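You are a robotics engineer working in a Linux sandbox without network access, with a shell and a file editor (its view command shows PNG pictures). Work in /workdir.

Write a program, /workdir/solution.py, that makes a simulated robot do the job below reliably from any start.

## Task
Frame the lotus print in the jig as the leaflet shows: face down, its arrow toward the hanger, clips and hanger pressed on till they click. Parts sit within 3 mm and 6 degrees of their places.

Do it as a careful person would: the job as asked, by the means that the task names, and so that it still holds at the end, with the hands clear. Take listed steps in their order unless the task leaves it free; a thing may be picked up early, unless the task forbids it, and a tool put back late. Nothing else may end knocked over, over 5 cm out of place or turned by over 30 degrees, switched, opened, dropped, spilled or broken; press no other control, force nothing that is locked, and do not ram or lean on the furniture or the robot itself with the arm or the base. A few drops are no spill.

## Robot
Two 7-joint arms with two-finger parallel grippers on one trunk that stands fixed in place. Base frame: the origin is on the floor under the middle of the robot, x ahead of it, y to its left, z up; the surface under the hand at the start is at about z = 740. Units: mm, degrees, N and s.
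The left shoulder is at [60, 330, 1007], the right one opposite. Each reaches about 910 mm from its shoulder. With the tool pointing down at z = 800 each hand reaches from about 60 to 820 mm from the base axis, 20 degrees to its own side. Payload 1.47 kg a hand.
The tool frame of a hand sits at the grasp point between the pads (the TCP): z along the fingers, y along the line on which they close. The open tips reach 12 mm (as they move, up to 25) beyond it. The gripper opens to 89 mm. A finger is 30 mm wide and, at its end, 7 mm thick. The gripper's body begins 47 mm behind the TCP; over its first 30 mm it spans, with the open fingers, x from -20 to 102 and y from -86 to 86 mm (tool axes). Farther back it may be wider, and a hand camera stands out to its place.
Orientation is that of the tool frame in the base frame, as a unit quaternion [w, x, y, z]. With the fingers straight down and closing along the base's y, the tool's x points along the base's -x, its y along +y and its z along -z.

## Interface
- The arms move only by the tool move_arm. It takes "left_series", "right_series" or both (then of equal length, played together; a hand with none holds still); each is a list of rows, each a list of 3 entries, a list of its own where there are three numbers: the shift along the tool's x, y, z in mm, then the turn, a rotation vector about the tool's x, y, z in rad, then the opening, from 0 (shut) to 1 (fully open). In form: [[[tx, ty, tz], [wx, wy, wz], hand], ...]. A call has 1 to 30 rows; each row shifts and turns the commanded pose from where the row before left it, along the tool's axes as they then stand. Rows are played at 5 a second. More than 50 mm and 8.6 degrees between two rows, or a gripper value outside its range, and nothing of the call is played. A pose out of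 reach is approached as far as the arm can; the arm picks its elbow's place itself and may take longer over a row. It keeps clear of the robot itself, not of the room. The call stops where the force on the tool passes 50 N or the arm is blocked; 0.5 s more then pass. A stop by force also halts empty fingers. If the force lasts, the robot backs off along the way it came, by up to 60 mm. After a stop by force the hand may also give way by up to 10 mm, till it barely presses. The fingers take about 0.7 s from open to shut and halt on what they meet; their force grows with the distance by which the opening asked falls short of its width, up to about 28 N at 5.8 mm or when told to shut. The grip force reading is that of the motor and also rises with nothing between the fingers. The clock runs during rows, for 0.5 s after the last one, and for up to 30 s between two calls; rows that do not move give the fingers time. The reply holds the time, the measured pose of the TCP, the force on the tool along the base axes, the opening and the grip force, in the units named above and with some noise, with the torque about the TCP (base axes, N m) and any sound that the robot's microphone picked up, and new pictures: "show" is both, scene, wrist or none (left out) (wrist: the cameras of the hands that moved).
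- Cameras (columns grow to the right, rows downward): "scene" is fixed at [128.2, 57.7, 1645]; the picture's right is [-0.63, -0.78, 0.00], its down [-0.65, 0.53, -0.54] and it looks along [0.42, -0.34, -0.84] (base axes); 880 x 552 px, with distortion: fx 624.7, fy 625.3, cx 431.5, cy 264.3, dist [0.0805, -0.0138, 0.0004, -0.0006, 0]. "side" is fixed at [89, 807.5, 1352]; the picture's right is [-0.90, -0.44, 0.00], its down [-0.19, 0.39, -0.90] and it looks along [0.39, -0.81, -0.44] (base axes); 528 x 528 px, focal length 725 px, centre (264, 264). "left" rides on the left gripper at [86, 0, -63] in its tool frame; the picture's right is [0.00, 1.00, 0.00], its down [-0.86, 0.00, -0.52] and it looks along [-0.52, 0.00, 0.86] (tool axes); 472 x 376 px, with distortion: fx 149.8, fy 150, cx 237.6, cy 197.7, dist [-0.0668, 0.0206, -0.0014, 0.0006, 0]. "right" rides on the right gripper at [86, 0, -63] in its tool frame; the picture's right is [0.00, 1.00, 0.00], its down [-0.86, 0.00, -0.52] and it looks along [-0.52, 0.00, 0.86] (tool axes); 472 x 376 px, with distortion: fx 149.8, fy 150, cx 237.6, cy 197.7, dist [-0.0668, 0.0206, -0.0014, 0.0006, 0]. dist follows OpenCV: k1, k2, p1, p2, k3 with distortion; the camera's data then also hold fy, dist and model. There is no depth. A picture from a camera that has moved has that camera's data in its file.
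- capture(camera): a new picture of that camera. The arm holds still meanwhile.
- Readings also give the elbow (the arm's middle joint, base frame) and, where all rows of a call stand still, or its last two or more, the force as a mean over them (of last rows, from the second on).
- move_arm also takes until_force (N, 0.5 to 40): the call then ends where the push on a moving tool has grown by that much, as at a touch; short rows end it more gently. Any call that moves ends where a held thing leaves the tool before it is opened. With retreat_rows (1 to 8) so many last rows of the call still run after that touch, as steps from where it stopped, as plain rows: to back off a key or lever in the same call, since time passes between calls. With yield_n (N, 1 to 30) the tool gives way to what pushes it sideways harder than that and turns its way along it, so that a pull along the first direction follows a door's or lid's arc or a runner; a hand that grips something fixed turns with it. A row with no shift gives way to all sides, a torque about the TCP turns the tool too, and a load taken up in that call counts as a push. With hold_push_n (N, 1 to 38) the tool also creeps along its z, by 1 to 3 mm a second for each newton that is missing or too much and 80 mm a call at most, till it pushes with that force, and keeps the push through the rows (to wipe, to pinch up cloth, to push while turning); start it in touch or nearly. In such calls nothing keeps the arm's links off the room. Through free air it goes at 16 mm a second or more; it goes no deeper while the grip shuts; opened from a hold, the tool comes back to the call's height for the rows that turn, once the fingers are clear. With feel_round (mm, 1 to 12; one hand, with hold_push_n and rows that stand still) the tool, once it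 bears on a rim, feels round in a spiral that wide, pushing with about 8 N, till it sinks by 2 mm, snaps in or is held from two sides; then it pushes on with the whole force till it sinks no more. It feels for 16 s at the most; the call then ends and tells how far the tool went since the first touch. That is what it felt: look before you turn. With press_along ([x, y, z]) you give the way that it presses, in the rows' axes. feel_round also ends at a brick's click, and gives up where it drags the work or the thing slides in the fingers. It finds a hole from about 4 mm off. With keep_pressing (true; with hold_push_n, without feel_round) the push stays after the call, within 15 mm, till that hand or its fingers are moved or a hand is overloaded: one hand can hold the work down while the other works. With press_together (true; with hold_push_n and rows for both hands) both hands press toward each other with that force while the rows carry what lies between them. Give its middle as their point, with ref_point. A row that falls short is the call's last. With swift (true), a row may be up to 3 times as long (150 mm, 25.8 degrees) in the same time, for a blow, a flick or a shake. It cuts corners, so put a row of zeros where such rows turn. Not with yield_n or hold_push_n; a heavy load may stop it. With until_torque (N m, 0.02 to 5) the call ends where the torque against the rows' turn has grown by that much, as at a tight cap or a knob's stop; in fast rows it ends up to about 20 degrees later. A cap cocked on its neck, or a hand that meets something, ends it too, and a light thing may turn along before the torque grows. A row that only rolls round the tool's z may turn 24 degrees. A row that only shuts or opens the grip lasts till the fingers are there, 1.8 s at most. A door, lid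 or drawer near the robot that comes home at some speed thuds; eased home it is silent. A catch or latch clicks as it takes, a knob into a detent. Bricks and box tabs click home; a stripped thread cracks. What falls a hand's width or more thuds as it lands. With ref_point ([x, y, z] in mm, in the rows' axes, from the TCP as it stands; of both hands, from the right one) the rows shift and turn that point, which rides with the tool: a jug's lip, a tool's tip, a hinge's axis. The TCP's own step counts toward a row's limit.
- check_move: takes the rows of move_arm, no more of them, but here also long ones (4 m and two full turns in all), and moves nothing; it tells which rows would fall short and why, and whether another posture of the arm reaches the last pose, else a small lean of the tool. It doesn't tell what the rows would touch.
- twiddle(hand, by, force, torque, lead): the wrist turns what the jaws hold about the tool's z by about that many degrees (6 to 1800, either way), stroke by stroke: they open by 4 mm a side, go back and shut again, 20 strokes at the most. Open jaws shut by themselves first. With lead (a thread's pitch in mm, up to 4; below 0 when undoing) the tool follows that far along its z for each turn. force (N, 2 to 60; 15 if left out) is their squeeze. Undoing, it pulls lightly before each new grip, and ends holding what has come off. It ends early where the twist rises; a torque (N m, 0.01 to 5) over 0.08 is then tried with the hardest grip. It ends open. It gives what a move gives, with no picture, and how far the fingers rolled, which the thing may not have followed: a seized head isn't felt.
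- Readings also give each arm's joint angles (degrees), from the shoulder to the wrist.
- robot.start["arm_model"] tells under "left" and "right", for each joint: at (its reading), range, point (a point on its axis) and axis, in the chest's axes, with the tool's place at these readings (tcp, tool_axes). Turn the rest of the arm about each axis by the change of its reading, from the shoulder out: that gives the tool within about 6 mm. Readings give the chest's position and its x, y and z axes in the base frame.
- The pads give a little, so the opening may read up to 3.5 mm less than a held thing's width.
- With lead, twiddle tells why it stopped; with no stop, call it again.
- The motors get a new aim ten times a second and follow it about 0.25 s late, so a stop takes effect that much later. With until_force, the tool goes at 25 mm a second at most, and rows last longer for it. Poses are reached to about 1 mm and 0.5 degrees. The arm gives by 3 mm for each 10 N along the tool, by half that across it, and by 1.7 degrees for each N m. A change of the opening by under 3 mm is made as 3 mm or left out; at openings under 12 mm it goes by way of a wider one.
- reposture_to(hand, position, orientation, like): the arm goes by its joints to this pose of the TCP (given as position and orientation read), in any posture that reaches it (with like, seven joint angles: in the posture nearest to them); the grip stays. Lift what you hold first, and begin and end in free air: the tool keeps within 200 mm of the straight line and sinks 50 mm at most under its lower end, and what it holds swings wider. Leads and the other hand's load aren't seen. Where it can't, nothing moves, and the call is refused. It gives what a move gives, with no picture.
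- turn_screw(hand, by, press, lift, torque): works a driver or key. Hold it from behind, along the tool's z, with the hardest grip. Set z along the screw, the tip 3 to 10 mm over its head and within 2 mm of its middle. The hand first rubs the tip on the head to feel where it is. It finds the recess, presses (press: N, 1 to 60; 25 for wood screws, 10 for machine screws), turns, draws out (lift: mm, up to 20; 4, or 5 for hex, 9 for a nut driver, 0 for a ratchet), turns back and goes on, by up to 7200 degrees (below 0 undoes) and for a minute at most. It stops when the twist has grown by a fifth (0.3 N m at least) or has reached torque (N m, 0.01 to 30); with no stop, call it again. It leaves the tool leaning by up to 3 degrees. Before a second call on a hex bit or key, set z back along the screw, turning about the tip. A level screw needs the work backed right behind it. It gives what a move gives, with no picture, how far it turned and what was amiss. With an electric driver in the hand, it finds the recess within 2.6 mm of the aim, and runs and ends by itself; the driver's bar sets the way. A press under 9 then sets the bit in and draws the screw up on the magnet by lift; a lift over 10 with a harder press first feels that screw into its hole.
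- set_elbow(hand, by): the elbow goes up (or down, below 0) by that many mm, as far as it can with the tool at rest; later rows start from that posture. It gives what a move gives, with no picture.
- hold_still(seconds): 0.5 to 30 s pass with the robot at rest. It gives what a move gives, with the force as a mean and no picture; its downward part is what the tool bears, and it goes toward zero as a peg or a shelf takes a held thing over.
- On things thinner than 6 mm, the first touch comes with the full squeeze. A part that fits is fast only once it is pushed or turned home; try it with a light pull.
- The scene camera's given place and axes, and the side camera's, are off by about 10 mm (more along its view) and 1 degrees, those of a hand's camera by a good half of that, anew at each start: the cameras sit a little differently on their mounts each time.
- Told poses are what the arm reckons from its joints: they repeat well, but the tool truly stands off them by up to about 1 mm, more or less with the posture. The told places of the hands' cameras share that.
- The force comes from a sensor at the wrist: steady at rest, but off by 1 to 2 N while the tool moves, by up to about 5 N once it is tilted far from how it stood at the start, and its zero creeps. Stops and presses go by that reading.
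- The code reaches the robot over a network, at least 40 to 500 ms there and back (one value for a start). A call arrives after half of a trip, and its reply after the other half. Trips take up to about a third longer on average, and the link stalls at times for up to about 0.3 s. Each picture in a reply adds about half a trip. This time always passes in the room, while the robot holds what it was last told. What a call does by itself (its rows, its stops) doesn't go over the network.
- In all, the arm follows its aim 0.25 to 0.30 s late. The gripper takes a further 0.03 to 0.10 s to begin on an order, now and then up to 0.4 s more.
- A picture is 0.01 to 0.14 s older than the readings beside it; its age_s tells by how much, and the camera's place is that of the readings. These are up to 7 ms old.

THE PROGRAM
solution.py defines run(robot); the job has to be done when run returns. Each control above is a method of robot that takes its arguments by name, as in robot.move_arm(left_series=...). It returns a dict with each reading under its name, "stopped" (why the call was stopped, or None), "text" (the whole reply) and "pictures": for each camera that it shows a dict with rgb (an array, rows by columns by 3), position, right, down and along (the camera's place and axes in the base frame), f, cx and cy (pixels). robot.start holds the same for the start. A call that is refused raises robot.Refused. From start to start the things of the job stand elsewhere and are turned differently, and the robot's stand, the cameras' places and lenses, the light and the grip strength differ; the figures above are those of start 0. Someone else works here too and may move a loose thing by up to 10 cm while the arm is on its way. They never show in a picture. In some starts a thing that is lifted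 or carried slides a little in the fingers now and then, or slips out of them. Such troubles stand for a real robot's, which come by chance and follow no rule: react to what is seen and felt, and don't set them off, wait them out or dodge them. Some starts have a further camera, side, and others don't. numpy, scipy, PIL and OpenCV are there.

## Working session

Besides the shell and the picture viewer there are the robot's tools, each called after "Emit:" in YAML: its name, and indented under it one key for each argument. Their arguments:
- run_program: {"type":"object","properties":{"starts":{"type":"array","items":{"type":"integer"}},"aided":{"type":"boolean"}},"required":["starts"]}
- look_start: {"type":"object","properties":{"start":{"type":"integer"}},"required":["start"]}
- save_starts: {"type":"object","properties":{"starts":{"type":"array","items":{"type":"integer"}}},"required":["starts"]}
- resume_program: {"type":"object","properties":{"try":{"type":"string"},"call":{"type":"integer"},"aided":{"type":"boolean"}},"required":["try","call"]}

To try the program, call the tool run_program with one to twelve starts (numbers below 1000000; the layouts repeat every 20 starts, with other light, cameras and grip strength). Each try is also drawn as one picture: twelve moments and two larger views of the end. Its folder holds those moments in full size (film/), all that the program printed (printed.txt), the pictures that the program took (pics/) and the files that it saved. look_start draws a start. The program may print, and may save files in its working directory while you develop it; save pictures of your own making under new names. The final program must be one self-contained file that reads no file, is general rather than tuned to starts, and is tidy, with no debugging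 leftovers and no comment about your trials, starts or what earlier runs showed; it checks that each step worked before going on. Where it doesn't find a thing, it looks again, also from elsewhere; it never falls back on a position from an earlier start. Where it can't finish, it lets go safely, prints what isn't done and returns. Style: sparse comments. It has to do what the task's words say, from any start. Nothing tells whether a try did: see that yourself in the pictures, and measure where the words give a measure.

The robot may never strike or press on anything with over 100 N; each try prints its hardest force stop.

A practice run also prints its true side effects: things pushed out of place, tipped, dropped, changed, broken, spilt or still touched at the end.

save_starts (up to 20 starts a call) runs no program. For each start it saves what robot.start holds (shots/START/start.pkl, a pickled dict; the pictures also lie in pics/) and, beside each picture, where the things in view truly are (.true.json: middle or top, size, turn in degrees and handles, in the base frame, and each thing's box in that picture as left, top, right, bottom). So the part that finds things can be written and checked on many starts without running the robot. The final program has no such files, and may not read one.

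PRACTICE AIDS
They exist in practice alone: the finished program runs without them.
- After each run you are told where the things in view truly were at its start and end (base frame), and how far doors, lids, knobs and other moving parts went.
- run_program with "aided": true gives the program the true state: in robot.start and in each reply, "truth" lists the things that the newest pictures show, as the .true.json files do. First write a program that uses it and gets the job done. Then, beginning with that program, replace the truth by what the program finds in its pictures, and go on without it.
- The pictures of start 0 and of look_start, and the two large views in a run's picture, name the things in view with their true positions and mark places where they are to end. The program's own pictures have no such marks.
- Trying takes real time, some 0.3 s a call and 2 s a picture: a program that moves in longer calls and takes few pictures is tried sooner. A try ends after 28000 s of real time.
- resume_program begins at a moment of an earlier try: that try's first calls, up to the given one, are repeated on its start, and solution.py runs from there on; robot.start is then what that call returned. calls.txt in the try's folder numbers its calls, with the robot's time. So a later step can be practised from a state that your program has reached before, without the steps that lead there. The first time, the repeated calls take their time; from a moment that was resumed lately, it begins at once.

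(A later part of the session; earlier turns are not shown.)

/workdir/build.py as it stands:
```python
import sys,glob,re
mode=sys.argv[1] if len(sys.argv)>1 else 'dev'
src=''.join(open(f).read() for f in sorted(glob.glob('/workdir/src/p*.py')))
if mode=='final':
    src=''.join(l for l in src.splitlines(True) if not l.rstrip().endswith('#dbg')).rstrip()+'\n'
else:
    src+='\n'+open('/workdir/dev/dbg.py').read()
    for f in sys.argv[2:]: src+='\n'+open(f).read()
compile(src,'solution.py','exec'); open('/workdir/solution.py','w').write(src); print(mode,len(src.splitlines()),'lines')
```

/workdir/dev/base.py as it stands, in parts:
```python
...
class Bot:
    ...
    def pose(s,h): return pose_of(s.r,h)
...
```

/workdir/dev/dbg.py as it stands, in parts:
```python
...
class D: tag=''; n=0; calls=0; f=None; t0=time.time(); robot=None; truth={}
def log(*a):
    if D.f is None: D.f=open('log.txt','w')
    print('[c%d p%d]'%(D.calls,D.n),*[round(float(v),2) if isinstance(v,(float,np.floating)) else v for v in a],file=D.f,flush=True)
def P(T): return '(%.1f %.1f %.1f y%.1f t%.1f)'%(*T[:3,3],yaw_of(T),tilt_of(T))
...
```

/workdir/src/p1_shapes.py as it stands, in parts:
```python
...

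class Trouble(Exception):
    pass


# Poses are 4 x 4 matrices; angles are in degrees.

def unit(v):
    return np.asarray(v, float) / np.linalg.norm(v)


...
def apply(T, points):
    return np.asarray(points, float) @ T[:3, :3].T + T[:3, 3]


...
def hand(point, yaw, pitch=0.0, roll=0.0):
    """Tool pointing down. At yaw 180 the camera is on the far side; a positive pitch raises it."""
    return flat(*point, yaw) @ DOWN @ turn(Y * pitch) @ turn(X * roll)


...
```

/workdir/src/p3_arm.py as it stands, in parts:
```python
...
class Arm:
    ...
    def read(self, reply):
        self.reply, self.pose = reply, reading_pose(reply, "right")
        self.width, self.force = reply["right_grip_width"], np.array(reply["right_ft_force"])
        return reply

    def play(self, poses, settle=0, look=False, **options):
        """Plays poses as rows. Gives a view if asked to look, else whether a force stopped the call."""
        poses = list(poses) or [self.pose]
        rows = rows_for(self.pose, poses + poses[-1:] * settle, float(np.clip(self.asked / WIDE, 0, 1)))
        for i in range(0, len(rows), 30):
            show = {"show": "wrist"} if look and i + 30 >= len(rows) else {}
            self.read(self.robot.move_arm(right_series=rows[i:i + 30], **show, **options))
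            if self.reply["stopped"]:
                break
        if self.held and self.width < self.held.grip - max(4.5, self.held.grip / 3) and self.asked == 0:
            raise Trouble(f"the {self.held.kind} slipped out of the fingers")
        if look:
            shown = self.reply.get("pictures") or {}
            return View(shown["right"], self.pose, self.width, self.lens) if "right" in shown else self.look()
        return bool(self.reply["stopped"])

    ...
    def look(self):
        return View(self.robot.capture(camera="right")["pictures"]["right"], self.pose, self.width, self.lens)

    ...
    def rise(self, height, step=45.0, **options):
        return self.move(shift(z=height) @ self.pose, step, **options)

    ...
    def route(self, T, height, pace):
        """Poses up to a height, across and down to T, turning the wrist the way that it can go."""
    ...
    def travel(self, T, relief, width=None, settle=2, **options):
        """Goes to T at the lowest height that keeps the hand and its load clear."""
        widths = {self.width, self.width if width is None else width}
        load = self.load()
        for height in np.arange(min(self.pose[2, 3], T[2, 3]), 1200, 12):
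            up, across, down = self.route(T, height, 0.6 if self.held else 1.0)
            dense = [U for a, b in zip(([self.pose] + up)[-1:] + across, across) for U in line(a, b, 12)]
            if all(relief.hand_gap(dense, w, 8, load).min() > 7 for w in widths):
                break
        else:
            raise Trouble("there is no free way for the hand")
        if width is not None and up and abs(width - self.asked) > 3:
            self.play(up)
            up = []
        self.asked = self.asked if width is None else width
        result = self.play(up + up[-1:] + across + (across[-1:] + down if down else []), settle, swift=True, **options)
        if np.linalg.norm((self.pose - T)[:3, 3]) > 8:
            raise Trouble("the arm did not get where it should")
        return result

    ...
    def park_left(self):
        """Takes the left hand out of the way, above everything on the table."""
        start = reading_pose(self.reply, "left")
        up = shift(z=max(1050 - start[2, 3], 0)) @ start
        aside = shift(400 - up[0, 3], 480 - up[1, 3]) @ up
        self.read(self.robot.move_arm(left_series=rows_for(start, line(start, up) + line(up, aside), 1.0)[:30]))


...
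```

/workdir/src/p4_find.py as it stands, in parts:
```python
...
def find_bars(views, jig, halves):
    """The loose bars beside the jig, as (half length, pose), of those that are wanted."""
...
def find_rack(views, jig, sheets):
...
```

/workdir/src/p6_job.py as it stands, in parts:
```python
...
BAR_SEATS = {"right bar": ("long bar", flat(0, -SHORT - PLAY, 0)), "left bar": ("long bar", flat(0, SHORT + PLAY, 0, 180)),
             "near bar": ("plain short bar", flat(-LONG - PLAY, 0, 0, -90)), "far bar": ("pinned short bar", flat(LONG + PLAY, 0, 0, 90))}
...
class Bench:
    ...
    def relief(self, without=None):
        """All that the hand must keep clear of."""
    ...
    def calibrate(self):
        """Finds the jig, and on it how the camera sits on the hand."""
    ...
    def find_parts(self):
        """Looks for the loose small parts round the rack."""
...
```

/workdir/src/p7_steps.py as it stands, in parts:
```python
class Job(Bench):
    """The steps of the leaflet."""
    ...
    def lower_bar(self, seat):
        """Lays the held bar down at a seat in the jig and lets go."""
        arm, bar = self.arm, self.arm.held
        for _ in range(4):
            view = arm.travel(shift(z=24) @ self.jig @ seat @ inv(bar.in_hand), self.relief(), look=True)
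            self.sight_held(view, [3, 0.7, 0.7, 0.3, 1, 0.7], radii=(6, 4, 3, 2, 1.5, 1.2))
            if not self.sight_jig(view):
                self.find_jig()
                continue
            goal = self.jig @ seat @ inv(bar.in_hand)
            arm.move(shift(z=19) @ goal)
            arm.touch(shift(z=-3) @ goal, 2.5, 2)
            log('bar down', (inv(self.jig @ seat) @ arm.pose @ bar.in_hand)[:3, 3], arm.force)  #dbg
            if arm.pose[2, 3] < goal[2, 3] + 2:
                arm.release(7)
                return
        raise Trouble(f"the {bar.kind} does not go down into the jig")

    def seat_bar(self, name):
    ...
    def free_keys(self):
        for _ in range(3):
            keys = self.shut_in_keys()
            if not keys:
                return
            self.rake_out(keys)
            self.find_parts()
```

```bash
cd /workdir && tail -14 runs/008_start7/moves.txt | cut -c1-260; cat runs/008_start4/printed.txt | tail -20 | cut -c1-300; ls runs/008_start4/film runs/008_start4/pics | head -60; tail -5 runs/008_start4/calls.txt | cut -c1-600
```

```text
22 move_arm 2 {} t 58.9 [522.5, 56.9, 778.5] w 28.1 27.6 F [-0.1, 0.0, 0.2] M [0.03, -0.11, 0.01] J [-99 -56 125  91  51  61   3] E [ 142  -81 1147]   1.3s
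23 move_arm 15 {'show': 'wrist', 'swift': True} t 62.6 [499.1, -173.3, 808.0] w 28.1 27.2 F [0.0, 0.0, -0.7] M [0.0, 0.01, 0.0] J [-109  -22  128  128   26   41 -120] E [ 145 -210 1266]   6.4s
24 move_arm 2 {} t 63.8 [500.1, -172.1, 803.0] w 28.1 28.4 F [0.0, -0.1, -0.5] M [0.02, 0.0, 0.01] J [-108  -23  128  128   27   40 -119] E [ 145 -206 1264]   1.9s
25 move_arm 13 {'until_force': 2.5} t 66.5 [499.0, -171.8, 786.7] w 28.1 27.5 F [-0.1, -0.1, 0.1] M [0.09, 0.06, 0.02] J [-111  -25  132  128   28   38 -120] E [ 153 -200 1258] STOP stopped in row 11 (right hand): the force on the tool changed by as much as wa
26 move_arm 5 {'show': 'wrist', 'swift': True} t 68.2 [498.7, -173.0, 807.5] w 28.1 27.8 F [0.1, 0.0, -0.8] M [0.02, 0.02, 0.0] J [-108  -22  128  128   25   40 -118] E [ 143 -211 1267]   2.5s
27 move_arm 2 {} t 69.5 [499.7, -171.5, 801.8] w 28.1 27.8 F [0.0, -0.2, -0.8] M [0.03, 0.0, 0.01] J [-110  -23  130  128   26   40 -119] E [ 148 -207 1264]   1.6s
28 move_arm 12 {'until_force': 2.5} t 72.1 [499.1, -173.1, 786.3] w 28.1 28.4 F [0.0, -0.1, -0.6] M [0.02, 0.0, 0.0] J [-111  -25  131  128   29   39 -121] E [ 153 -198 1257] STOP stopped in row 10 (right hand): the force on the tool changed by as much as was 
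29 move_arm 5 {'show': 'wrist', 'swift': True} t 73.8 [499.1, -171.9, 806.6] w 28.1 27.6 F [0.1, -0.2, -0.9] M [0.04, 0.01, 0.0] J [-108  -22  128  128   26   40 -119] E [ 144 -209 1266]   3.1s
30 move_arm 2 {} t 75.0 [499.0, -172.9, 802.0] w 28.1 27.7 F [0.2, -0.1, -0.6] M [0.03, 0.03, 0.01] J [-109  -23  128  128   26   41 -119] E [ 146 -205 1263]   2.2s
31 move_arm 13 {'until_force': 2.5} t 78.0 [500.3, -172.1, 785.0] w 28.1 28.1 F [0.2, -0.2, 0.0] M [0.1, 0.0, -0.02] J [-112  -26  131  127   30   39 -122] E [ 155 -196 1255] STOP stopped in row 12 (right hand): the force on the tool changed by as much as was 
32 move_arm 5 {'show': 'wrist', 'swift': True} t 79.6 [499.2, -172.7, 806.5] w 28.1 28.1 F [0.2, -0.1, -0.8] M [0.02, 0.03, 0.0] J [-108  -23  127  128   26   41 -119] E [ 144 -207 1265]   2.8s
33 move_arm 2 {} t 80.9 [499.5, -172.7, 803.5] w 28.1 28.1 F [0.1, 0.0, -0.7] M [0.01, 0.01, 0.0] J [-108  -24  128  128   26   41 -118] E [ 145 -203 1263]   1.8s
34 move_arm 13 {'until_force': 2.5} t 83.5 [499.2, -172.3, 786.7] w 28.1 27.6 F [0.0, 0.0, -0.3] M [0.07, 0.04, 0.01] J [-110  -26  130  128   29   39 -120] E [ 152 -194 1256] STOP stopped in row 10 (right hand): the force on the tool changed by as much as was
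35 move_arm 3 {} t 84.8 [499.0, -172.6, 846.7] w 28.1 28.1 F [0.1, -0.1, -0.8] M [0.03, 0.02, 0.01] J [-101  -18  120  127   19   46 -113] E [ 127 -226 1278]   1.3s
Trouble('the long bar slipped out of the fingers')
Traceback (most recent call last):
  File "solution.py", line 1394, in run
    job.arm.rise(60); log('real',time.time()-D.t0)
    ~~~~~~~~~~~~^^^^
  File "solution.py", line 561, in rise
    return self.move(shift(z=height) @ self.pose, step, **options)
           ~~~~~~~~~^^^^^^^^^^^^^^^^^^^^^^^^^^^^^^^^^^^^^^^^^^^^^^
  File "solution.py", line 558, in move
    return self.play(line(self.pose, T, step), settle, **options)
           ~~~~~~~~~^^^^^^^^^^^^^^^^^^^^^^^^^^^^^^^^^^^^^^^^^^^^^
  File "solution.py", line 545, in play
    raise Trouble(f"the {self.held.kind} slipped out of the fingers")
<run_path>.Trouble: the long bar slipped out of the fingers
runs/008_start4/film:
00_0s.png
01_7s.png
02_13s.png
03_21s.png
04_26s.png
05_32s.png
06_32s.png
07_38s.png
08_44s.png
09_56s.png
10_62s.png
11_64s.png

runs/008_start4/pics:
000_left.json
000_left.png
000_right.json
000_right.png
000_scene.json
000_scene.png
000_side.json
000_side.png
002_right.json
002_right.png
004_right.json
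004_right.png
005_right.json
005_right.png
006_right.json
006_right.png
008_right.json
008_right.png
009_right.json
009_right.png
010_right.json
010_right.png
012_right.json
012_right.png
013_right.json
013_right.png
015_right.json
015_right.png
016_right.json
016_right.png
018_right.json
018_right.png
019_right.json
019_right.png
020_right.json
020_right.png
021_right.json
021_right.png
023_right.json
023_right.png
024_right.json
024_right.png
025_right.json
025_right.png
027_right.json
20 55.9 s move_arm
21 58.7 s move_arm
22 60.1 s move_arm
23 62.4 s move_arm
24 63.8 s move_arm
```

View /workdir/runs/008_start4/film.png

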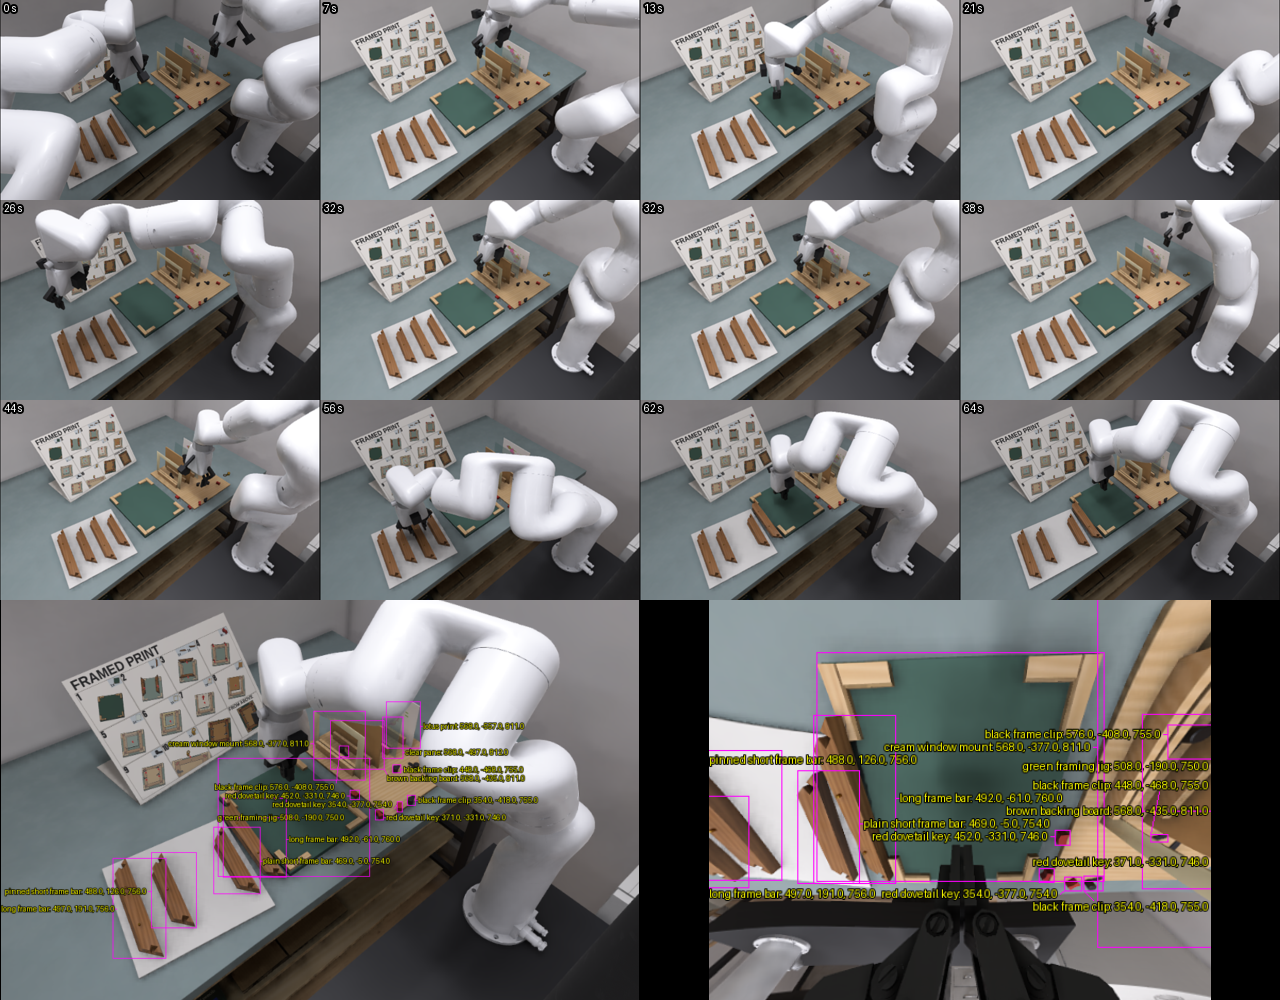

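```bash
cd /workdir && python3 - <<'E'
import re
p='src/p3_arm.py'; s=open(p).read()
s=s.replace('''        if self.held and self.width < self.held.grip - max(4.5, self.held.grip / 3) and self.asked == 0:
            raise Trouble(f"the {self.held.kind} slipped out of the fingers")
''','''        if self.held and ("left the tool" in str(self.reply["stopped"]) or self.width < self.held.grip - 4.5):
            thing, self.held = self.held, None
            thing.T = self.pose @ thing.in_hand
            raise Dropped(thing)
''')
s=s.replace('''self.route(T, height, 0.6 if self.held else 1.0)''','''self.route(T, height, 0.35 if self.held else 1.0)''')
s=s.replace('''settle, swift=True, **options)''','''settle, swift=not self.held, **options)''')
open(p,'w').write(s)
p='src/p1_shapes.py'; s=open(p).read()
s=s.replace('''class Trouble(Exception):
    pass
''','''class Trouble(Exception):
    pass


class Dropped(Trouble):
    def __init__(self, thing):
        super().__init__(f"the {thing.kind} slipped out of the fingers")
        self.thing = thing
''')
open(p,'w').write(s)
p='src/p7_steps.py'; s=open(p).read()
s=s.replace("[3, 0.7, 0.7, 0.3, 1, 0.7]","[3, 0.7, 0.3, 0.1, 0.1, 0.7]")
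s=s.replace("if arm.pose[2, 3] < goal[2, 3] + 2:","if arm.pose[2, 3] < goal[2, 3] + 3.5:")
s=s.replace("@ arm.pose @ bar.in_hand)[:3, 3], arm.force)","@ arm.pose @ bar.in_hand)[:3, 3], arm.force, arm.reply['right_moment'])")
open(p,'w').write(s)
E
cat > dev/r2.py <<'E'
def run(robot):
    job=Job(robot)
    try:
        job.arm.park_left(); job.calibrate(); job.find_rack(); job.find_bars(); job.find_parts()
        log('found',[(t.kind,P(t.T)) for t in job.loose])
        job.free_keys(); log('found',[(t.kind,P(t.T)) for t in job.loose])
        for name in BAR_SEATS: job.seat_bar(name)
        for x,y,yaw in((1,1,225),(1,-1,135),(-1,-1,225),(-1,1,135)):
            T=hand(apply(job.jig,(104*x,78.5*y,16+22+31)),yaw); job.arm.travel(T,job.relief(),20,look=True)
    except Exception as e:
        log(traceback.format_exc()); print(repr(e))
        job.arm.look(); job.arm.rise(80,look=True)
    log('real',time.time()-D.t0)
E
python3 build.py dev dev/r2.py
```

```text
dev 1403 lines
```

Emit:
run_program:
  starts: [0,4,7,3,5,6]
  aided: true

```text
start 0: the program ran to its end; ended at 290 s after 100 calls; force stops 0; side effects: none; picture: runs/009_start0/film.png
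truly, at the start (base frame, mm): green framing jig middle [558.0, -240.0, 750.0], turned -90.0 degrees; long frame bar middle [594.0, 140.0, 756.0], turned -2.0 degrees; pinned short frame bar middle [592.0, 74.0, 756.0], turned -2.0 degrees; long frame bar middle [513.0, 6.0, 756.0], turned -1.0 degrees; plain short frame bar middle [589.0, -58.0, 754.0], turned -2.0 degrees; clear pane middle [618.0, -546.0, 812.0], turned 90.0 degrees; cream window mount middle [618.0, -427.0, 811.0], turned 90.0 degrees; lotus print middle [618.0, -606.0, 811.0], turned 90.0 degrees; brown backing board middle [618.0, -485.0, 811.0], turned 174.0 degrees; red dovetail key middle [510.0, -455.0, 754.0], turned 0.0 degrees; red dovetail key middle [516.0, -515.0, 754.0], turned 87.0 degrees; red dovetail key middle [591.0, -460.0, 754.0], turned -160.0 degrees; red dovetail key middle [478.0, -372.0, 749.0], turned -122.0 degrees; black frame clip middle [422.0, -515.0, 755.0], turned 30.0 degrees; black frame clip middle [390.0, -444.0, 747.0], turned -176.0 degrees; black frame clip middle [561.0, -576.0, 755.0], turned -78.0 degrees
truly, at the end (base frame, mm): green framing jig middle [558.0, -240.0, 750.0], turned -90.0 degrees; long frame bar middle [594.0, 140.0, 756.0], turned -2.0 degrees; pinned short frame bar middle [592.0, 74.0, 756.0], turned -2.0 degrees; long frame bar middle [554.0, -242.0, 762.0], turned 122.0 degrees; plain short frame bar middle [589.0, -58.0, 754.0], turned -2.0 degrees; clear pane middle [618.0, -546.0, 812.0], turned 90.0 degrees; cream window mount middle [618.0, -427.0, 811.0], turned 90.0 degrees; lotus print middle [618.0, -607.0, 811.0], turned 90.0 degrees; brown backing board middle [618.0, -485.0, 811.0], turned 170.0 degrees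; red dovetail key middle [463.0, -455.0, 754.0], turned 0.0 degrees; red dovetail key middle [516.0, -515.0, 754.0], turned 87.0 degrees; red dovetail key middle [489.0, -463.0, 754.0], turned -179.0 degrees; red dovetail key middle [478.0, -372.0, 749.0], turned -122.0 degrees; black frame clip middle [422.0, -515.0, 755.0], turned 30.0 degrees; black frame clip middle [390.0, -444.0, 747.0], turned -176.0 degrees; black frame clip middle [561.0, -576.0, 755.0], turned -78.0 degrees
Dropped('the long bar slipped out of the fingers')

start 4: the program ran to its end; ended at 166 s after 67 calls; force stops 0; side effects: none; picture: runs/009_start4/film.png
truly, at the start (base frame, mm): green framing jig middle [508.0, -190.0, 750.0], turned -90.0 degrees; long frame bar middle [497.0, 191.0, 756.0], turned -8.0 degrees; pinned short frame bar middle [488.0, 126.0, 756.0], turned -8.0 degrees; long frame bar middle [478.0, 61.0, 756.0], turned -8.0 degrees; plain short frame bar middle [469.0, -5.0, 754.0], turned -8.0 degrees; clear pane middle [568.0, -497.0, 812.0], turned 90.0 degrees; cream window mount middle [568.0, -377.0, 811.0], turned 90.0 degrees; lotus print middle [568.0, -557.0, 811.0], turned 90.0 degrees; brown backing board middle [568.0, -435.0, 811.0], turned 175.0 degrees; red dovetail key middle [354.0, -377.0, 754.0], turned 135.0 degrees; red dovetail key middle [371.0, -331.0, 746.0], turned -16.0 degrees; red dovetail key middle [452.0, -331.0, 746.0], turned -175.0 degrees; red dovetail key middle [388.0, -543.0, 754.0], turned 11.0 degrees; black frame clip middle [354.0, -418.0, 755.0], turned -156.0 degrees; black frame clip middle [576.0, -408.0, 755.0], turned 84.0 degrees; black frame clip middle [448.0, -468.0, 755.0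], turned -159.0 degrees
truly, at the end (base frame, mm): green framing jig middle [508.0, -190.0, 750.0], turned -90.0 degrees; long frame bar middle [509.0, -114.0, 762.0], turned -180.0 degrees; pinned short frame bar middle [610.0, -188.0, 762.0], turned 90.0 degrees; long frame bar middle [508.0, -266.0, 762.0], turned 0.0 degrees; plain short frame bar middle [407.0, -190.0, 760.0], turned -90.0 degrees; clear pane middle [568.0, -497.0, 812.0], turned 90.0 degrees; cream window mount middle [568.0, -377.0, 811.0], turned 90.0 degrees; lotus print middle [568.0, -557.0, 811.0], turned 90.0 degrees; brown backing board middle [568.0, -435.0, 811.0], turned 175.0 degrees; red dovetail key middle [354.0, -377.0, 754.0], turned 135.0 degrees; red dovetail key middle [371.0, -331.0, 746.0], turned -16.0 degrees; red dovetail key middle [452.0, -331.0, 746.0], turned -175.0 degrees; red dovetail key middle [388.0, -543.0, 754.0], turned 11.0 degrees; black frame clip middle [354.0, -418.0, 755.0], turned -156.0 degrees; black frame clip middle [576.0, -408.0, 755.0], turned 84.0 degrees; black frame clip middle [448.0, -468.0, 755.0], turned -159.0 degrees

start 7: the program ran to its end; ended at 87 s after 34 calls; force stops 0; side effects: frame right is still touched; picture: runs/009_start7/film.png
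truly, at the start (base frame, mm): green framing jig middle [508.0, -190.0, 750.0], turned -90.0 degrees; long frame bar middle [485.0, 188.0, 756.0], turned 8.0 degrees; pinned short frame bar middle [494.0, 123.0, 756.0], turned 8.0 degrees; long frame bar middle [503.0, 57.0, 756.0], turned 8.0 degrees; plain short frame bar middle [534.0, -1.0, 754.0], turned 2.0 degrees; clear pane middle [568.0, -497.0, 812.0], turned 90.0 degrees; cream window mount middle [568.0, -377.0, 811.0], turned 90.0 degrees; lotus print middle [568.0, -557.0, 811.0], turned 90.0 degrees; brown backing board middle [568.0, -435.0, 811.0], turned 178.0 degrees; red dovetail key middle [420.0, -418.0, 754.0], turned 126.0 degrees; red dovetail key middle [334.0, -362.0, 749.0], turned 148.0 degrees; red dovetail key middle [560.0, -405.0, 754.0], turned -79.0 degrees; red dovetail key middle [514.0, -405.0, 754.0], turned -135.0 degrees; black frame clip middle [428.0, -365.0, 755.0], turned -90.0 degrees; black frame clip middle [460.0, -317.0, 746.0], turned -36.0 degrees; black frame clip middle [502.0, -338.0, 755.0], turned -35.0 degrees
truly, at the end (base frame, mm): green framing jig middle [508.0, -190.0, 750.0], turned -90.0 degrees; long frame bar middle [485.0, 188.0, 756.0], turned 8.0 degrees; pinned short frame bar middle [494.0, 123.0, 756.0], turned 8.0 degrees; long frame bar middle [465.0, -244.0, 898.0], turned -171.0 degrees; plain short frame bar middle [534.0, -1.0, 754.0], turned 2.0 degrees; clear pane middle [568.0, -497.0, 812.0], turned 90.0 degrees; cream window mount middle [568.0, -377.0, 811.0], turned 90.0 degrees; lotus print middle [568.0, -557.0, 811.0], turned 90.0 degrees; brown backing board middle [568.0, -435.0, 811.0], turned 178.0 degrees; red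 dovetail key middle [420.0, -418.0, 754.0], turned 126.0 degrees; red dovetail key middle [334.0, -362.0, 749.0], turned 148.0 degrees; red dovetail key middle [560.0, -405.0, 754.0], turned -79.0 degrees; red dovetail key middle [514.0, -405.0, 754.0], turned -135.0 degrees; black frame clip middle [428.0, -365.0, 755.0], turned -90.0 degrees; black frame clip middle [460.0, -317.0, 746.0], turned -36.0 degrees; black frame clip middle [502.0, -338.0, 755.0], turned -35.0 degrees
Trouble('the arm did not get where it should')

start 3: the program ran to its end; ended at 244 s after 89 calls; force stops 0; side effects: none; picture: runs/009_start3/film.png
truly, at the start (base frame, mm): green framing jig middle [558.0, -190.0, 750.0], turned -90.0 degrees; long frame bar middle [560.0, 196.0, 756.0], turned 10.0 degrees; pinned short frame bar middle [571.0, 131.0, 756.0], turned 10.0 degrees; long frame bar middle [582.0, 66.0, 756.0], turned 10.0 degrees; plain short frame bar middle [562.0, -5.0, 754.0], turned -171.0 degrees; clear pane middle [589.0, -498.0, 812.0], turned 88.0 degrees; cream window mount middle [594.0, -378.0, 811.0], turned 88.0 degrees; lotus print middle [587.0, -558.0, 811.0], turned 88.0 degrees; brown backing board middle [592.0, -436.0, 811.0], turned 175.0 degrees; red dovetail key middle [418.0, -315.0, 746.0], turned 169.0 degrees; red dovetail key middle [398.0, -520.0, 754.0], turned -87.0 degrees; red dovetail key middle [458.0, -457.0, 754.0], turned -21.0 degrees; red dovetail key middle [573.0, -408.0, 754.0], turned 107.0 degrees; black frame clip middle [446.0, -376.0, 755.0], turned 75.0 degrees; black frame clip middle [507.0, -341.0, 755.0], turned -67.0 degrees; black frame clip middle [463.0, -419.0, 755.0], turned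 105.0 degrees
truly, at the end (base frame, mm): green framing jig middle [558.0, -190.0, 750.0], turned -90.0 degrees; long frame bar middle [560.0, 196.0, 756.0], turned 10.0 degrees; pinned short frame bar middle [571.0, 131.0, 756.0], turned 10.0 degrees; long frame bar middle [557.0, -266.0, 762.0], turned 0.0 degrees; plain short frame bar middle [562.0, -5.0, 754.0], turned -171.0 degrees; clear pane middle [589.0, -498.0, 812.0], turned 88.0 degrees; cream window mount middle [594.0, -378.0, 811.0], turned 88.0 degrees; lotus print middle [587.0, -558.0, 811.0], turned 88.0 degrees; brown backing board middle [592.0, -436.0, 811.0], turned 172.0 degrees; red dovetail key middle [418.0, -315.0, 746.0], turned 169.0 degrees; red dovetail key middle [398.0, -520.0, 754.0], turned -87.0 degrees; red dovetail key middle [458.0, -457.0, 754.0], turned -21.0 degrees; red dovetail key middle [462.0, -390.0, 754.0], turned -2.0 degrees; black frame clip middle [445.0, -375.0, 755.0], turned 74.0 degrees; black frame clip middle [507.0, -341.0, 755.0], turned -67.0 degrees; black frame clip middle [459.0, -422.0, 755.0], turned 109.0 degrees
Trouble('the long bar is not where it was')

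start 5: the program ran to its end; ended at 187 s after 64 calls; force stops 0; side effects: none; picture: runs/009_start5/film.png
truly, at the start (base frame, mm): green framing jig middle [558.0, -240.0, 750.0], turned -90.0 degrees; long frame bar middle [544.0, 126.0, 756.0], turned -4.0 degrees; pinned short frame bar middle [539.0, 61.0, 756.0], turned -4.0 degrees; long frame bar middle [534.0, -5.0, 756.0], turned -4.0 degrees; plain short frame bar middle [529.0, -71.0, 754.0], turned -4.0 degrees; clear pane middle [618.0, -547.0, 812.0], turned 90.0 degrees; cream window mount middle [618.0, -427.0, 811.0], turned 90.0 degrees; lotus print middle [618.0, -607.0, 811.0], turned 90.0 degrees; brown backing board middle [618.0, -485.0, 811.0], turned 178.0 degrees; red dovetail key middle [426.0, -391.0, 754.0], turned -179.0 degrees; red dovetail key middle [522.0, -577.0, 754.0], turned -133.0 degrees; red dovetail key middle [378.0, -468.0, 746.0], turned -78.0 degrees; red dovetail key middle [572.0, -396.0, 754.0], turned 128.0 degrees; black frame clip middle [464.0, -439.0, 755.0], turned -80.0 degrees; black frame clip middle [505.0, -467.0, 755.0], turned 167.0 degrees; black frame clip middle [371.0, -558.0, 746.0], turned 112.0 degrees
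truly, at the end (base frame, mm): green framing jig middle [558.0, -240.0, 750.0], turned -90.0 degrees; long frame bar middle [544.0, 126.0, 756.0], turned -4.0 degrees; pinned short frame bar middle [539.0, 61.0, 756.0], turned -4.0 degrees; long frame bar middle [559.0, -316.0, 762.0], turned 0.0 degrees; plain short frame bar middle [529.0, -71.0, 754.0], turned -4.0 degrees; clear pane middle [618.0, -547.0, 812.0], turned 90.0 degrees; cream window mount middle [618.0, -427.0, 811.0], turned 90.0 degrees; lotus print middle [618.0, -607.0, 811.0], turned 90.0 degrees; brown backing board middle [618.0, -485.0, 811.0], turned 175.0 degrees; red dovetail key middle [426.0, -391.0, 754.0], turned -179.0 degrees; red dovetail key middle [469.0, -567.0, 754.0], turned -103.0 degrees; red dovetail key middle [378.0, -468.0, 746.0], turned -78.0 degrees; red dovetail key middle [572.0, -396.0, 754.0], turned 128.0 degrees; black frame clip middle [464.0, -439.0, 755.0], turned -80.0 degrees; black frame clip middle [505.0, -467.0, 755.0], turned 167.0 degrees; black frame clip middle [371.0, -558.0, 746.0], turned 112.0 degrees
Trouble('the long bar is not where it was')

start 6: the program ran to its end; ended at 189 s after 78 calls; force stops 0; side effects: none; picture: runs/009_start6/film.png
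truly, at the start (base frame, mm): green framing jig middle [558.0, -190.0, 750.0], turned -90.0 degrees; long frame bar middle [569.0, 194.0, 756.0], turned -4.0 degrees; pinned short frame bar middle [564.0, 128.0, 756.0], turned -4.0 degrees; long frame bar middle [559.0, 62.0, 756.0], turned -4.0 degrees; plain short frame bar middle [554.0, -4.0, 754.0], turned -4.0 degrees; clear pane middle [618.0, -497.0, 812.0], turned 90.0 degrees; cream window mount middle [618.0, -377.0, 811.0], turned 90.0 degrees; lotus print middle [618.0, -557.0, 811.0], turned 90.0 degrees; brown backing board middle [618.0, -435.0, 811.0], turned 176.0 degrees; red dovetail key middle [451.0, -413.0, 754.0], turned -32.0 degrees; red dovetail key middle [390.0, -361.0, 746.0], turned -85.0 degrees; red dovetail key middle [440.0, -352.0, 754.0], turned -90.0 degrees; red dovetail key middle [554.0, -459.0, 754.0], turned -172.0 degrees; black frame clip middle [403.0, -542.0, 755.0], turned -158.0 degrees; black frame clip middle [485.0, -319.0, 746.0], turned -1.0 degrees; black frame clip middle [501.0, -412.0, 755.0], turned 140.0 degrees
truly, at the end (base frame, mm): green framing jig middle [558.0, -190.0, 750.0], turned -90.0 degrees; long frame bar middle [558.0, -113.0, 762.0], turned -180.0 degrees; pinned short frame bar middle [660.0, -189.0, 762.0], turned 90.0 degrees; long frame bar middle [558.0, -266.0, 762.0], turned 0.0 degrees; plain short frame bar middle [457.0, -190.0, 760.0], turned -90.0 degrees; clear pane middle [618.0, -497.0, 812.0], turned 90.0 degrees; cream window mount middle [618.0, -377.0, 811.0], turned 90.0 degrees; lotus print middle [618.0, -557.0, 811.0], turned 90.0 degrees; brown backing board middle [618.0, -435.0, 811.0], turned 176.0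 degrees; red dovetail key middle [451.0, -413.0, 754.0], turned -32.0 degrees; red dovetail key middle [390.0, -361.0, 746.0], turned -85.0 degrees; red dovetail key middle [440.0, -352.0, 754.0], turned -90.0 degrees; red dovetail key middle [554.0, -459.0, 754.0], turned -172.0 degrees; black frame clip middle [403.0, -542.0, 755.0], turned -158.0 degrees; black frame clip middle [485.0, -319.0, 746.0], turned -1.0 degrees; black frame clip middle [501.0, -412.0, 755.0], turned 140.0 degrees
```

```bash
cd /workdir && cat > dev/lg.sh <<'E'
#!/bin/bash
# usage: lg.sh run start [n] [exclude]
grep -v "\] part \|\] bar [0-9]\|~~~\|^    \|^ *^" /workdir/runs/$1_start$2/log.txt | grep -v "${4:-zzzz}" | sed 's/  */ /g; s/File "solution.py", //' | tail -${3:-30} | cut -c1-${W:-190}
E
chmod +x dev/lg.sh; cat > dev/mv.sh <<'E'
#!/bin/bash
# usage: mv.sh run start from to
awk -v a=$3 -v b=${4:-99999} '$1>=a && $1<=b' /workdir/runs/$1_start$2/moves.txt | sed "s/move_arm //; s/  */ /g; s/'until_force': /uf/; s/'show': 'wrist'/pic/; s/'swift': True/sw/; s/STOP stopped in /STOP /; s/(right hand): //; s/the force on the tool changed by as much as was asked.*/touch/; s/, / /g" | cut -c1-${W:-230}
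E
chmod +x dev/mv.sh; dev/lg.sh 009 0 62 found; dev/mv.sh 009 0 96
```

```text
[c7 p6] calibrate [-0.3 4.11 4.21 0.69 0.09 0.36 1.22 -2.55 0.87 -0. -0. 0.05] [0.99 0.66 0.97 0. ]
[c9 p8] rack (558.7 -513.1 748.9 y0.0 t0.0) (558.7 -514.3 749.5 y0.1 t0.0) 0.82
[c19 p18] rack [-0.36 -0.39 -0.22] 0.8 2726.0
[c19 p18] pinch key 17.22 18 8 False -3.0 [ 0. -12. -0.] [-13. -0. 27.72]
[c20 p19] bar again [-0.08 -0.21 0.43] [ 0.16 -0.08 0.01] 0.93
[c22 p19] take long bar 28.0 28.0 [-0.46 -0.35 -0.04] [0.6 0.2 0.7]
[c23 p20] in hand long bar [ 0.09 0.04 0.43 -0.01 0.03 0.05] [0.79] [220.]
[c23 p20] jig [-0.3 0.01 0.07] 0.86 208.0
[c25 p20] bar down [ 0.4 -0.21 -0.03] [ 0.1 -0.3 0. ] [0.08, -0.01, -0.02]
[c28 p21] bar again [-0.16 -0.45 2.45] [2.66 0.13 0.56] 0.67
[c30 p21] take long bar 28.0 28.0 [-0.51 0.47 -0.36] [ 0. -0.5 -0.4]
[c32 p22] in hand long bar [-2.35 -0. -0.06 -0.37 0.48 0.72] [0.94] [195.]
[c37 p22] raked -47.82 59.77 -30.82 -85 3.0 False [ 0.4 0.3 -1. ]
[c39 p23] in hand long bar [ 1.42 -0.07 2.26 0.42 0.49 -0.3 ] [0.95] [193.]
[c44 p23] raked 33.35 54.25 50.35 -60 3.0 False [ 0.3 0. -1.3]
[c47 p24] in hand long bar [ 1.79 0.23 -0.4 -0.02 0.01 -0.2 ] [0.7] [196.]
[c47 p24] jig [ 0.09 0.87 -0.44] 0.96 159.0
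[c49 p24] bar down [0.34 0.24 0.27] [ 0.6 0. -0.2] [-0.13, 0.0, -0.05]
[c59 p32] rack [ 0.01 -0.02 0.18] 0.82 2713.0
[c59 p32] pinch key 17.2 18 8 False -3.0 [ -0. -12. 0.] [-13. -0. 27.72]
[c60 p33] bar again [-0.78 0.1 1.9 ] [2.63 0.03 0.38] 0.63
[c62 p33] take long bar 28.0 28.0 [1.15 0.04 0.43] [ 0.2 -0.1 -0.4]
[c64 p34] in hand long bar [-2.05 -0.03 -0.46 0.14 0.24 0.35] [0.94] [195.]
[c69 p34] raked -67.8 52.0 -50.8 -60 3.0 False [ 0.5 0.2 -0.9]
[c72 p35] in hand long bar [ 0.58 0.14 -0.13 -0.03 -0.04 -0.2 ] [0.71] [192.]
[c72 p35] jig [-0.23 0.02 0.14] 0.96 155.0
[c74 p35] bar down [ 0.1 0.15 -0.24] [ 0.2 -0.1 -0.2] [-0.09, -0.06, -0.01]
[c84 p43] rack [ 0.14 -0.02 -0.1 ] 0.83 2718.0
[c84 p43] pinch key 17.19 18 8 False -3.0 [ -0. -12. 0.] [-13. -0. 27.72]
[c85 p44] bar again [-1.39 0.17 2.49] [2.74 0.09 0.3 ] 0.73
[c87 p44] take long bar 28.0 28.0 [-0.52 0.06 -0.08] [ 0.4 0.3 -0.4]
[c89 p45] in hand long bar [-1.83 -0.03 -0.73 -0.36 -0.14 0.4 ] [0.95] [194.]
[c94 p45] raked -69.24 52.0 -52.24 -60 3.0 False [ 0.5 0.1 -1. ]
[c97 p46] in hand long bar [ 1.77 0.31 -0.35 -0.02 -0.01 -0.25] [0.72] [192.]
[c97 p46] jig [-0.16 0.03 -0.15] 0.92 154.0
[c98 p46] Traceback (most recent call last):
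 line 1396, in run
 line 1349, in free_keys
 line 1342, in rake_out
 line 1270, in lower_bar
 line 566, in move
 line 553, in play
<run_path>.Dropped: the long bar slipped out of the fingers

[c100 p48] real 412.96
96 30 {'swift': False} t 281.5 [516.9 -224.1 1074.9] w 28.0 27.6 F [-0.1 -0.4 -0.6] M [0.04 0.03 0.0] J [-65 -60 61 124 44 63 10] E [ 2 -93 1177] 9.9s
97 26 {pic 'swift': False} t 287.4 [518.4 -168.4 810.7] w 28.0 27.8 F [0.5 0.1 -1.2] M [-0.05 0.03 -0.06] J [-69 -98 96 120 56 60 63] E [ 3 -41 962] 8.1s
98 2 {} t 288.8 [516.6 -165.8 804.5] w 0.0 22.7 F [0.4 -0.3 -0.5] M [-0.07 -0.02 -0.02] J [-68 -98 96 120 57 60 64] E [ 1 -42 960] STOP row 2 the held thing left the tool; the commanded pose is now the measured one {'stopped in ro
100 3 {pic} t 290.3 [516.6 -165.6 885.2] w 0.0 22.7 F [0.4 0.1 -1.0] M [-0.14 -0.04 -0.06] J [-68 -93 88 121 50 64 60] E [ 1 -39 994] 1.7s
```

```bash
cd /workdir && dev/lg.sh 009 4 36 found; dev/mv.sh 009 7 28; dev/lg.sh 009 3 14 found;  dev/lg.sh 009 5 14 found
```

```text
[c19 p18] rack [-0.06 0.2 -0.36] 0.74 2794.0
[c20 p19] bar again [0.33 0.7 0.93] [ 0.51 -0.19 -0.03] 0.94
[c22 p19] take long bar 28.0 28.1 [ 0.56 -0.61 -0.98] [-0.6 -0.1 0.7]
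[c23 p20] in hand long bar [-0.22 0.03 0.14 -0.02 -0.01 0.07] [0.7] [262.]
[c23 p20] jig [-0.38 -0.3 -0.33] 0.8 142.0
[c25 p20] bar down [-0.06 0.08 0.52] [0. 0.2 0.2] [0.05, 0.02, -0.04]
[c28 p21] jig [0.16 0.32 0.24] 0.87 199.0
[c28 p21] bar seated right bar [ 0.2 -0.12 0.13] [0.05 0.18 0.5 ] 0.58 1.17
[c29 p22] bar again [ 0.77 -0.56 1.13] [ 0.51 0.1 -0.05] 0.96
[c31 p22] take long bar 28.0 28.1 [-0.22 0.08 -0.37] [-0.9 -0.9 2.7]
[c33 p23] in hand long bar [ 0.06 0.16 0.33 0.02 -0.06 0.13] [0.72] [232.]
[c33 p23] jig [ 0.63 -0.04 0.33] 0.93 86.0
[c35 p23] bar down [ 0.2 -0.13 0.63] [-0.8 -0.4 -0.2] [0.03, -0.19, -0.02]
[c38 p24] jig [-0.37 -0.1 0.15] 0.91 173.0
[c38 p24] bar seated left bar [-0.45 -0.5 0.52] [0.16 0.01 0.35] 0.58 1.27
[c39 p25] bar again [0.19 1.21 0.76] [ 0.69 -0.04 -0.04] 0.94
[c41 p25] take plain short bar 28.0 28.1 [-0.27 -0.64 -0.07] [-0.2 0.3 0.4]
[c42 p26] in hand plain short bar [ 0.28 -0.09 0.42 -0.01 0.01 0.03] [0.6] [225.]
[c42 p26] jig [-0.41 0.73 -0.37] 0.88 102.0
[c44 p26] bar down [ 0.38 0.43 -0.49] [-0.1 -0.4 -0.1] [0.01, -0.05, 0.01]
[c47 p27] jig [ 0.32 -0.89 0.06] 0.92 165.0
[c47 p27] bar seated near bar [-0.15 -0.18 0.43] [ 0.03 -0.12 -0.28] 0.63 0.64
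[c48 p28] bar again [ 0.86 -0.16 0.62] [ 0.23 -0. -0.2 ] 0.94
[c50 p28] take pinned short bar 28.0 28.1 [-0.51 -0.78 0.23] [-0.3 -0.1 -0.2]
[c52 p29] in hand pinned short bar [ 1.67 0.09 -0.07 -0.03 0.03 -0.07] [0.74] [236.]
[c52 p29] jig [ 0.47 0.61 -0.06] 0.97 104.0
[c54 p29] bar down [-0.06 -0. 4.89] [-0.3 -0.2 -0.7] [0.0, 0.0, 0.02]
[c55 p30] in hand pinned short bar [ 0.92 0.01 -0.19 -0.01 -0.01 0.01] [0.73] [231.]
[c55 p30] jig [-0.14 -0.1 0.01] 0.97 94.0
[c57 p30] bar down [ 1.06 0.26 16.31] [-0.4 -0.4 0.4] [0.11, 0.0, 0.02]
[c58 p31] in hand pinned short bar [-0.42 -0. 0.02 -0.03 0.07 0.02] [0.76] [233.]
[c58 p31] jig [0.07 0.17 0.12] 0.98 90.0
[c60 p31] bar down [0.42 0.04 0.24] [ 0.2 -0.4 -0.1] [0.01, 0.01, -0.02]
[c63 p32] jig [-0.5 -0.29 -0.18] 0.87 147.0
[c63 p32] bar seated far bar [ 0.68 -0.98 0.42] [ 0.17 -0.02 0.02] 0.6 1.05
[c67 p36] real 246.51
28 13 {pic sw} t 74.7 [466.7 -115.1 812.6] w 39.1 0.1 F [0.5 -0.1 0.1] M [0.03 0.05 -0.03] J [-113 -57 157 83 150 -66 -51] E [ 185 -87 1125] 3.7s
29 11 {uf4} t 77.7 [467.1 -113.9 785.4] w 39.1 0.0 F [0.3 0.0 0.1] M [0.01 0.03 -0.02] J [-114 -61 157 82 151 -64 -50] E [ 190 -82 1108] 2.7s
30 2 {} t 78.9 [467.0 -114.0 785.6] w 28.1 27.8 F [0.2 -0.3 0.6] M [0.02 0.0 -0.01] J [-114 -61 157 82 151 -64 -50] E [ 190 -82 1108] 1.9s
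31 30 {'swift': False} t 84.3 [448.8 -223.8 950.8] w 28.1 28.1 F [0.1 -0.4 -0.7] M [0.03 0.04 0.01] J [-150 -6 167 111 176 -51 -163] E [ 137 -298 1293] 7.2s
32 11 {pic 'swift': False} t 85.7 [423.8 -244.1 946.7] w 28.1 27.9 F [0.2 0.1 -0.8] M [-0.01 0.05 0.0] J [-152 -10 170 108 173 -60 -176] E [ 155 -289 1286] 4.1s
34 3 {pic} t 86.8 [422.0 -243.1 976.8] w 28.1 28.4 F [0.2 -0.3 -0.5] M [0.04 0.04 0.01] J [-152 -9 171 105 173 -65 -176] E [ 148 -293 1289] 2.0s
[c80 p43] take long bar 28.0 28.1 [ 0.57 -0.04 -0.05] [0. 0.5 0.2]
[c81 p44] in hand long bar [-0.26 0. -0.36 0.02 -0.01 -0.06] [0.76] [225.]
[c81 p44] jig [ 0.25 -0.19 0.6 ] 0.8 145.0
[c83 p44] bar down [-0.42 -0.01 0.53] [ 0. 0. -0.4] [-0.01, 0.03, 0.0]
[c86 p45] jig [ 0.36 0.25 -0.16] 0.93 188.0
[c86 p45] bar seated right bar [-1.55 0.25 0.47] [0.15 0.14 0.45] 0.59 1.82
[c87 p46] bar again [-0.44 -0.89 2.22] [ 2.03 -0.32 -0.35] 0.56
[c87 p46] Traceback (most recent call last):
 line 1397, in run
 line 1283, in seat_bar
 line 1242, in pick_bar
<run_path>.Trouble: the long bar is not where it was

[c89 p48] real 364.69
[c55 p32] take long bar 28.0 27.9 [-0.31 -0.69 0.39] [ 0.1 -0.1 0.4]
[c56 p33] in hand long bar [-2.16 0.02 0.36 -0.01 0.03 0.23] [0.81] [207.]
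[c56 p33] jig [ 0.44 -0.76 -0.18] 0.89 170.0
[c58 p33] bar down [-0.16 -0.68 0.19] [-0.3 0.7 0. ] [-0.04, -0.11, -0.05]
[c61 p34] jig [-0.18 0.06 0.08] 0.96 186.0
[c61 p34] bar seated right bar [1.43 0.24 0.35] [0.16 0.14 0.53] 0.77 1.48
[c62 p35] bar again [-0.96 -0.67 -0.4 ] [ 0.78 -0.22 -0.74] 0.57
[c62 p35] Traceback (most recent call last):
 line 1397, in run
 line 1283, in seat_bar
 line 1242, in pick_bar
<run_path>.Trouble: the long bar is not where it was

[c64 p37] real 273.49
```

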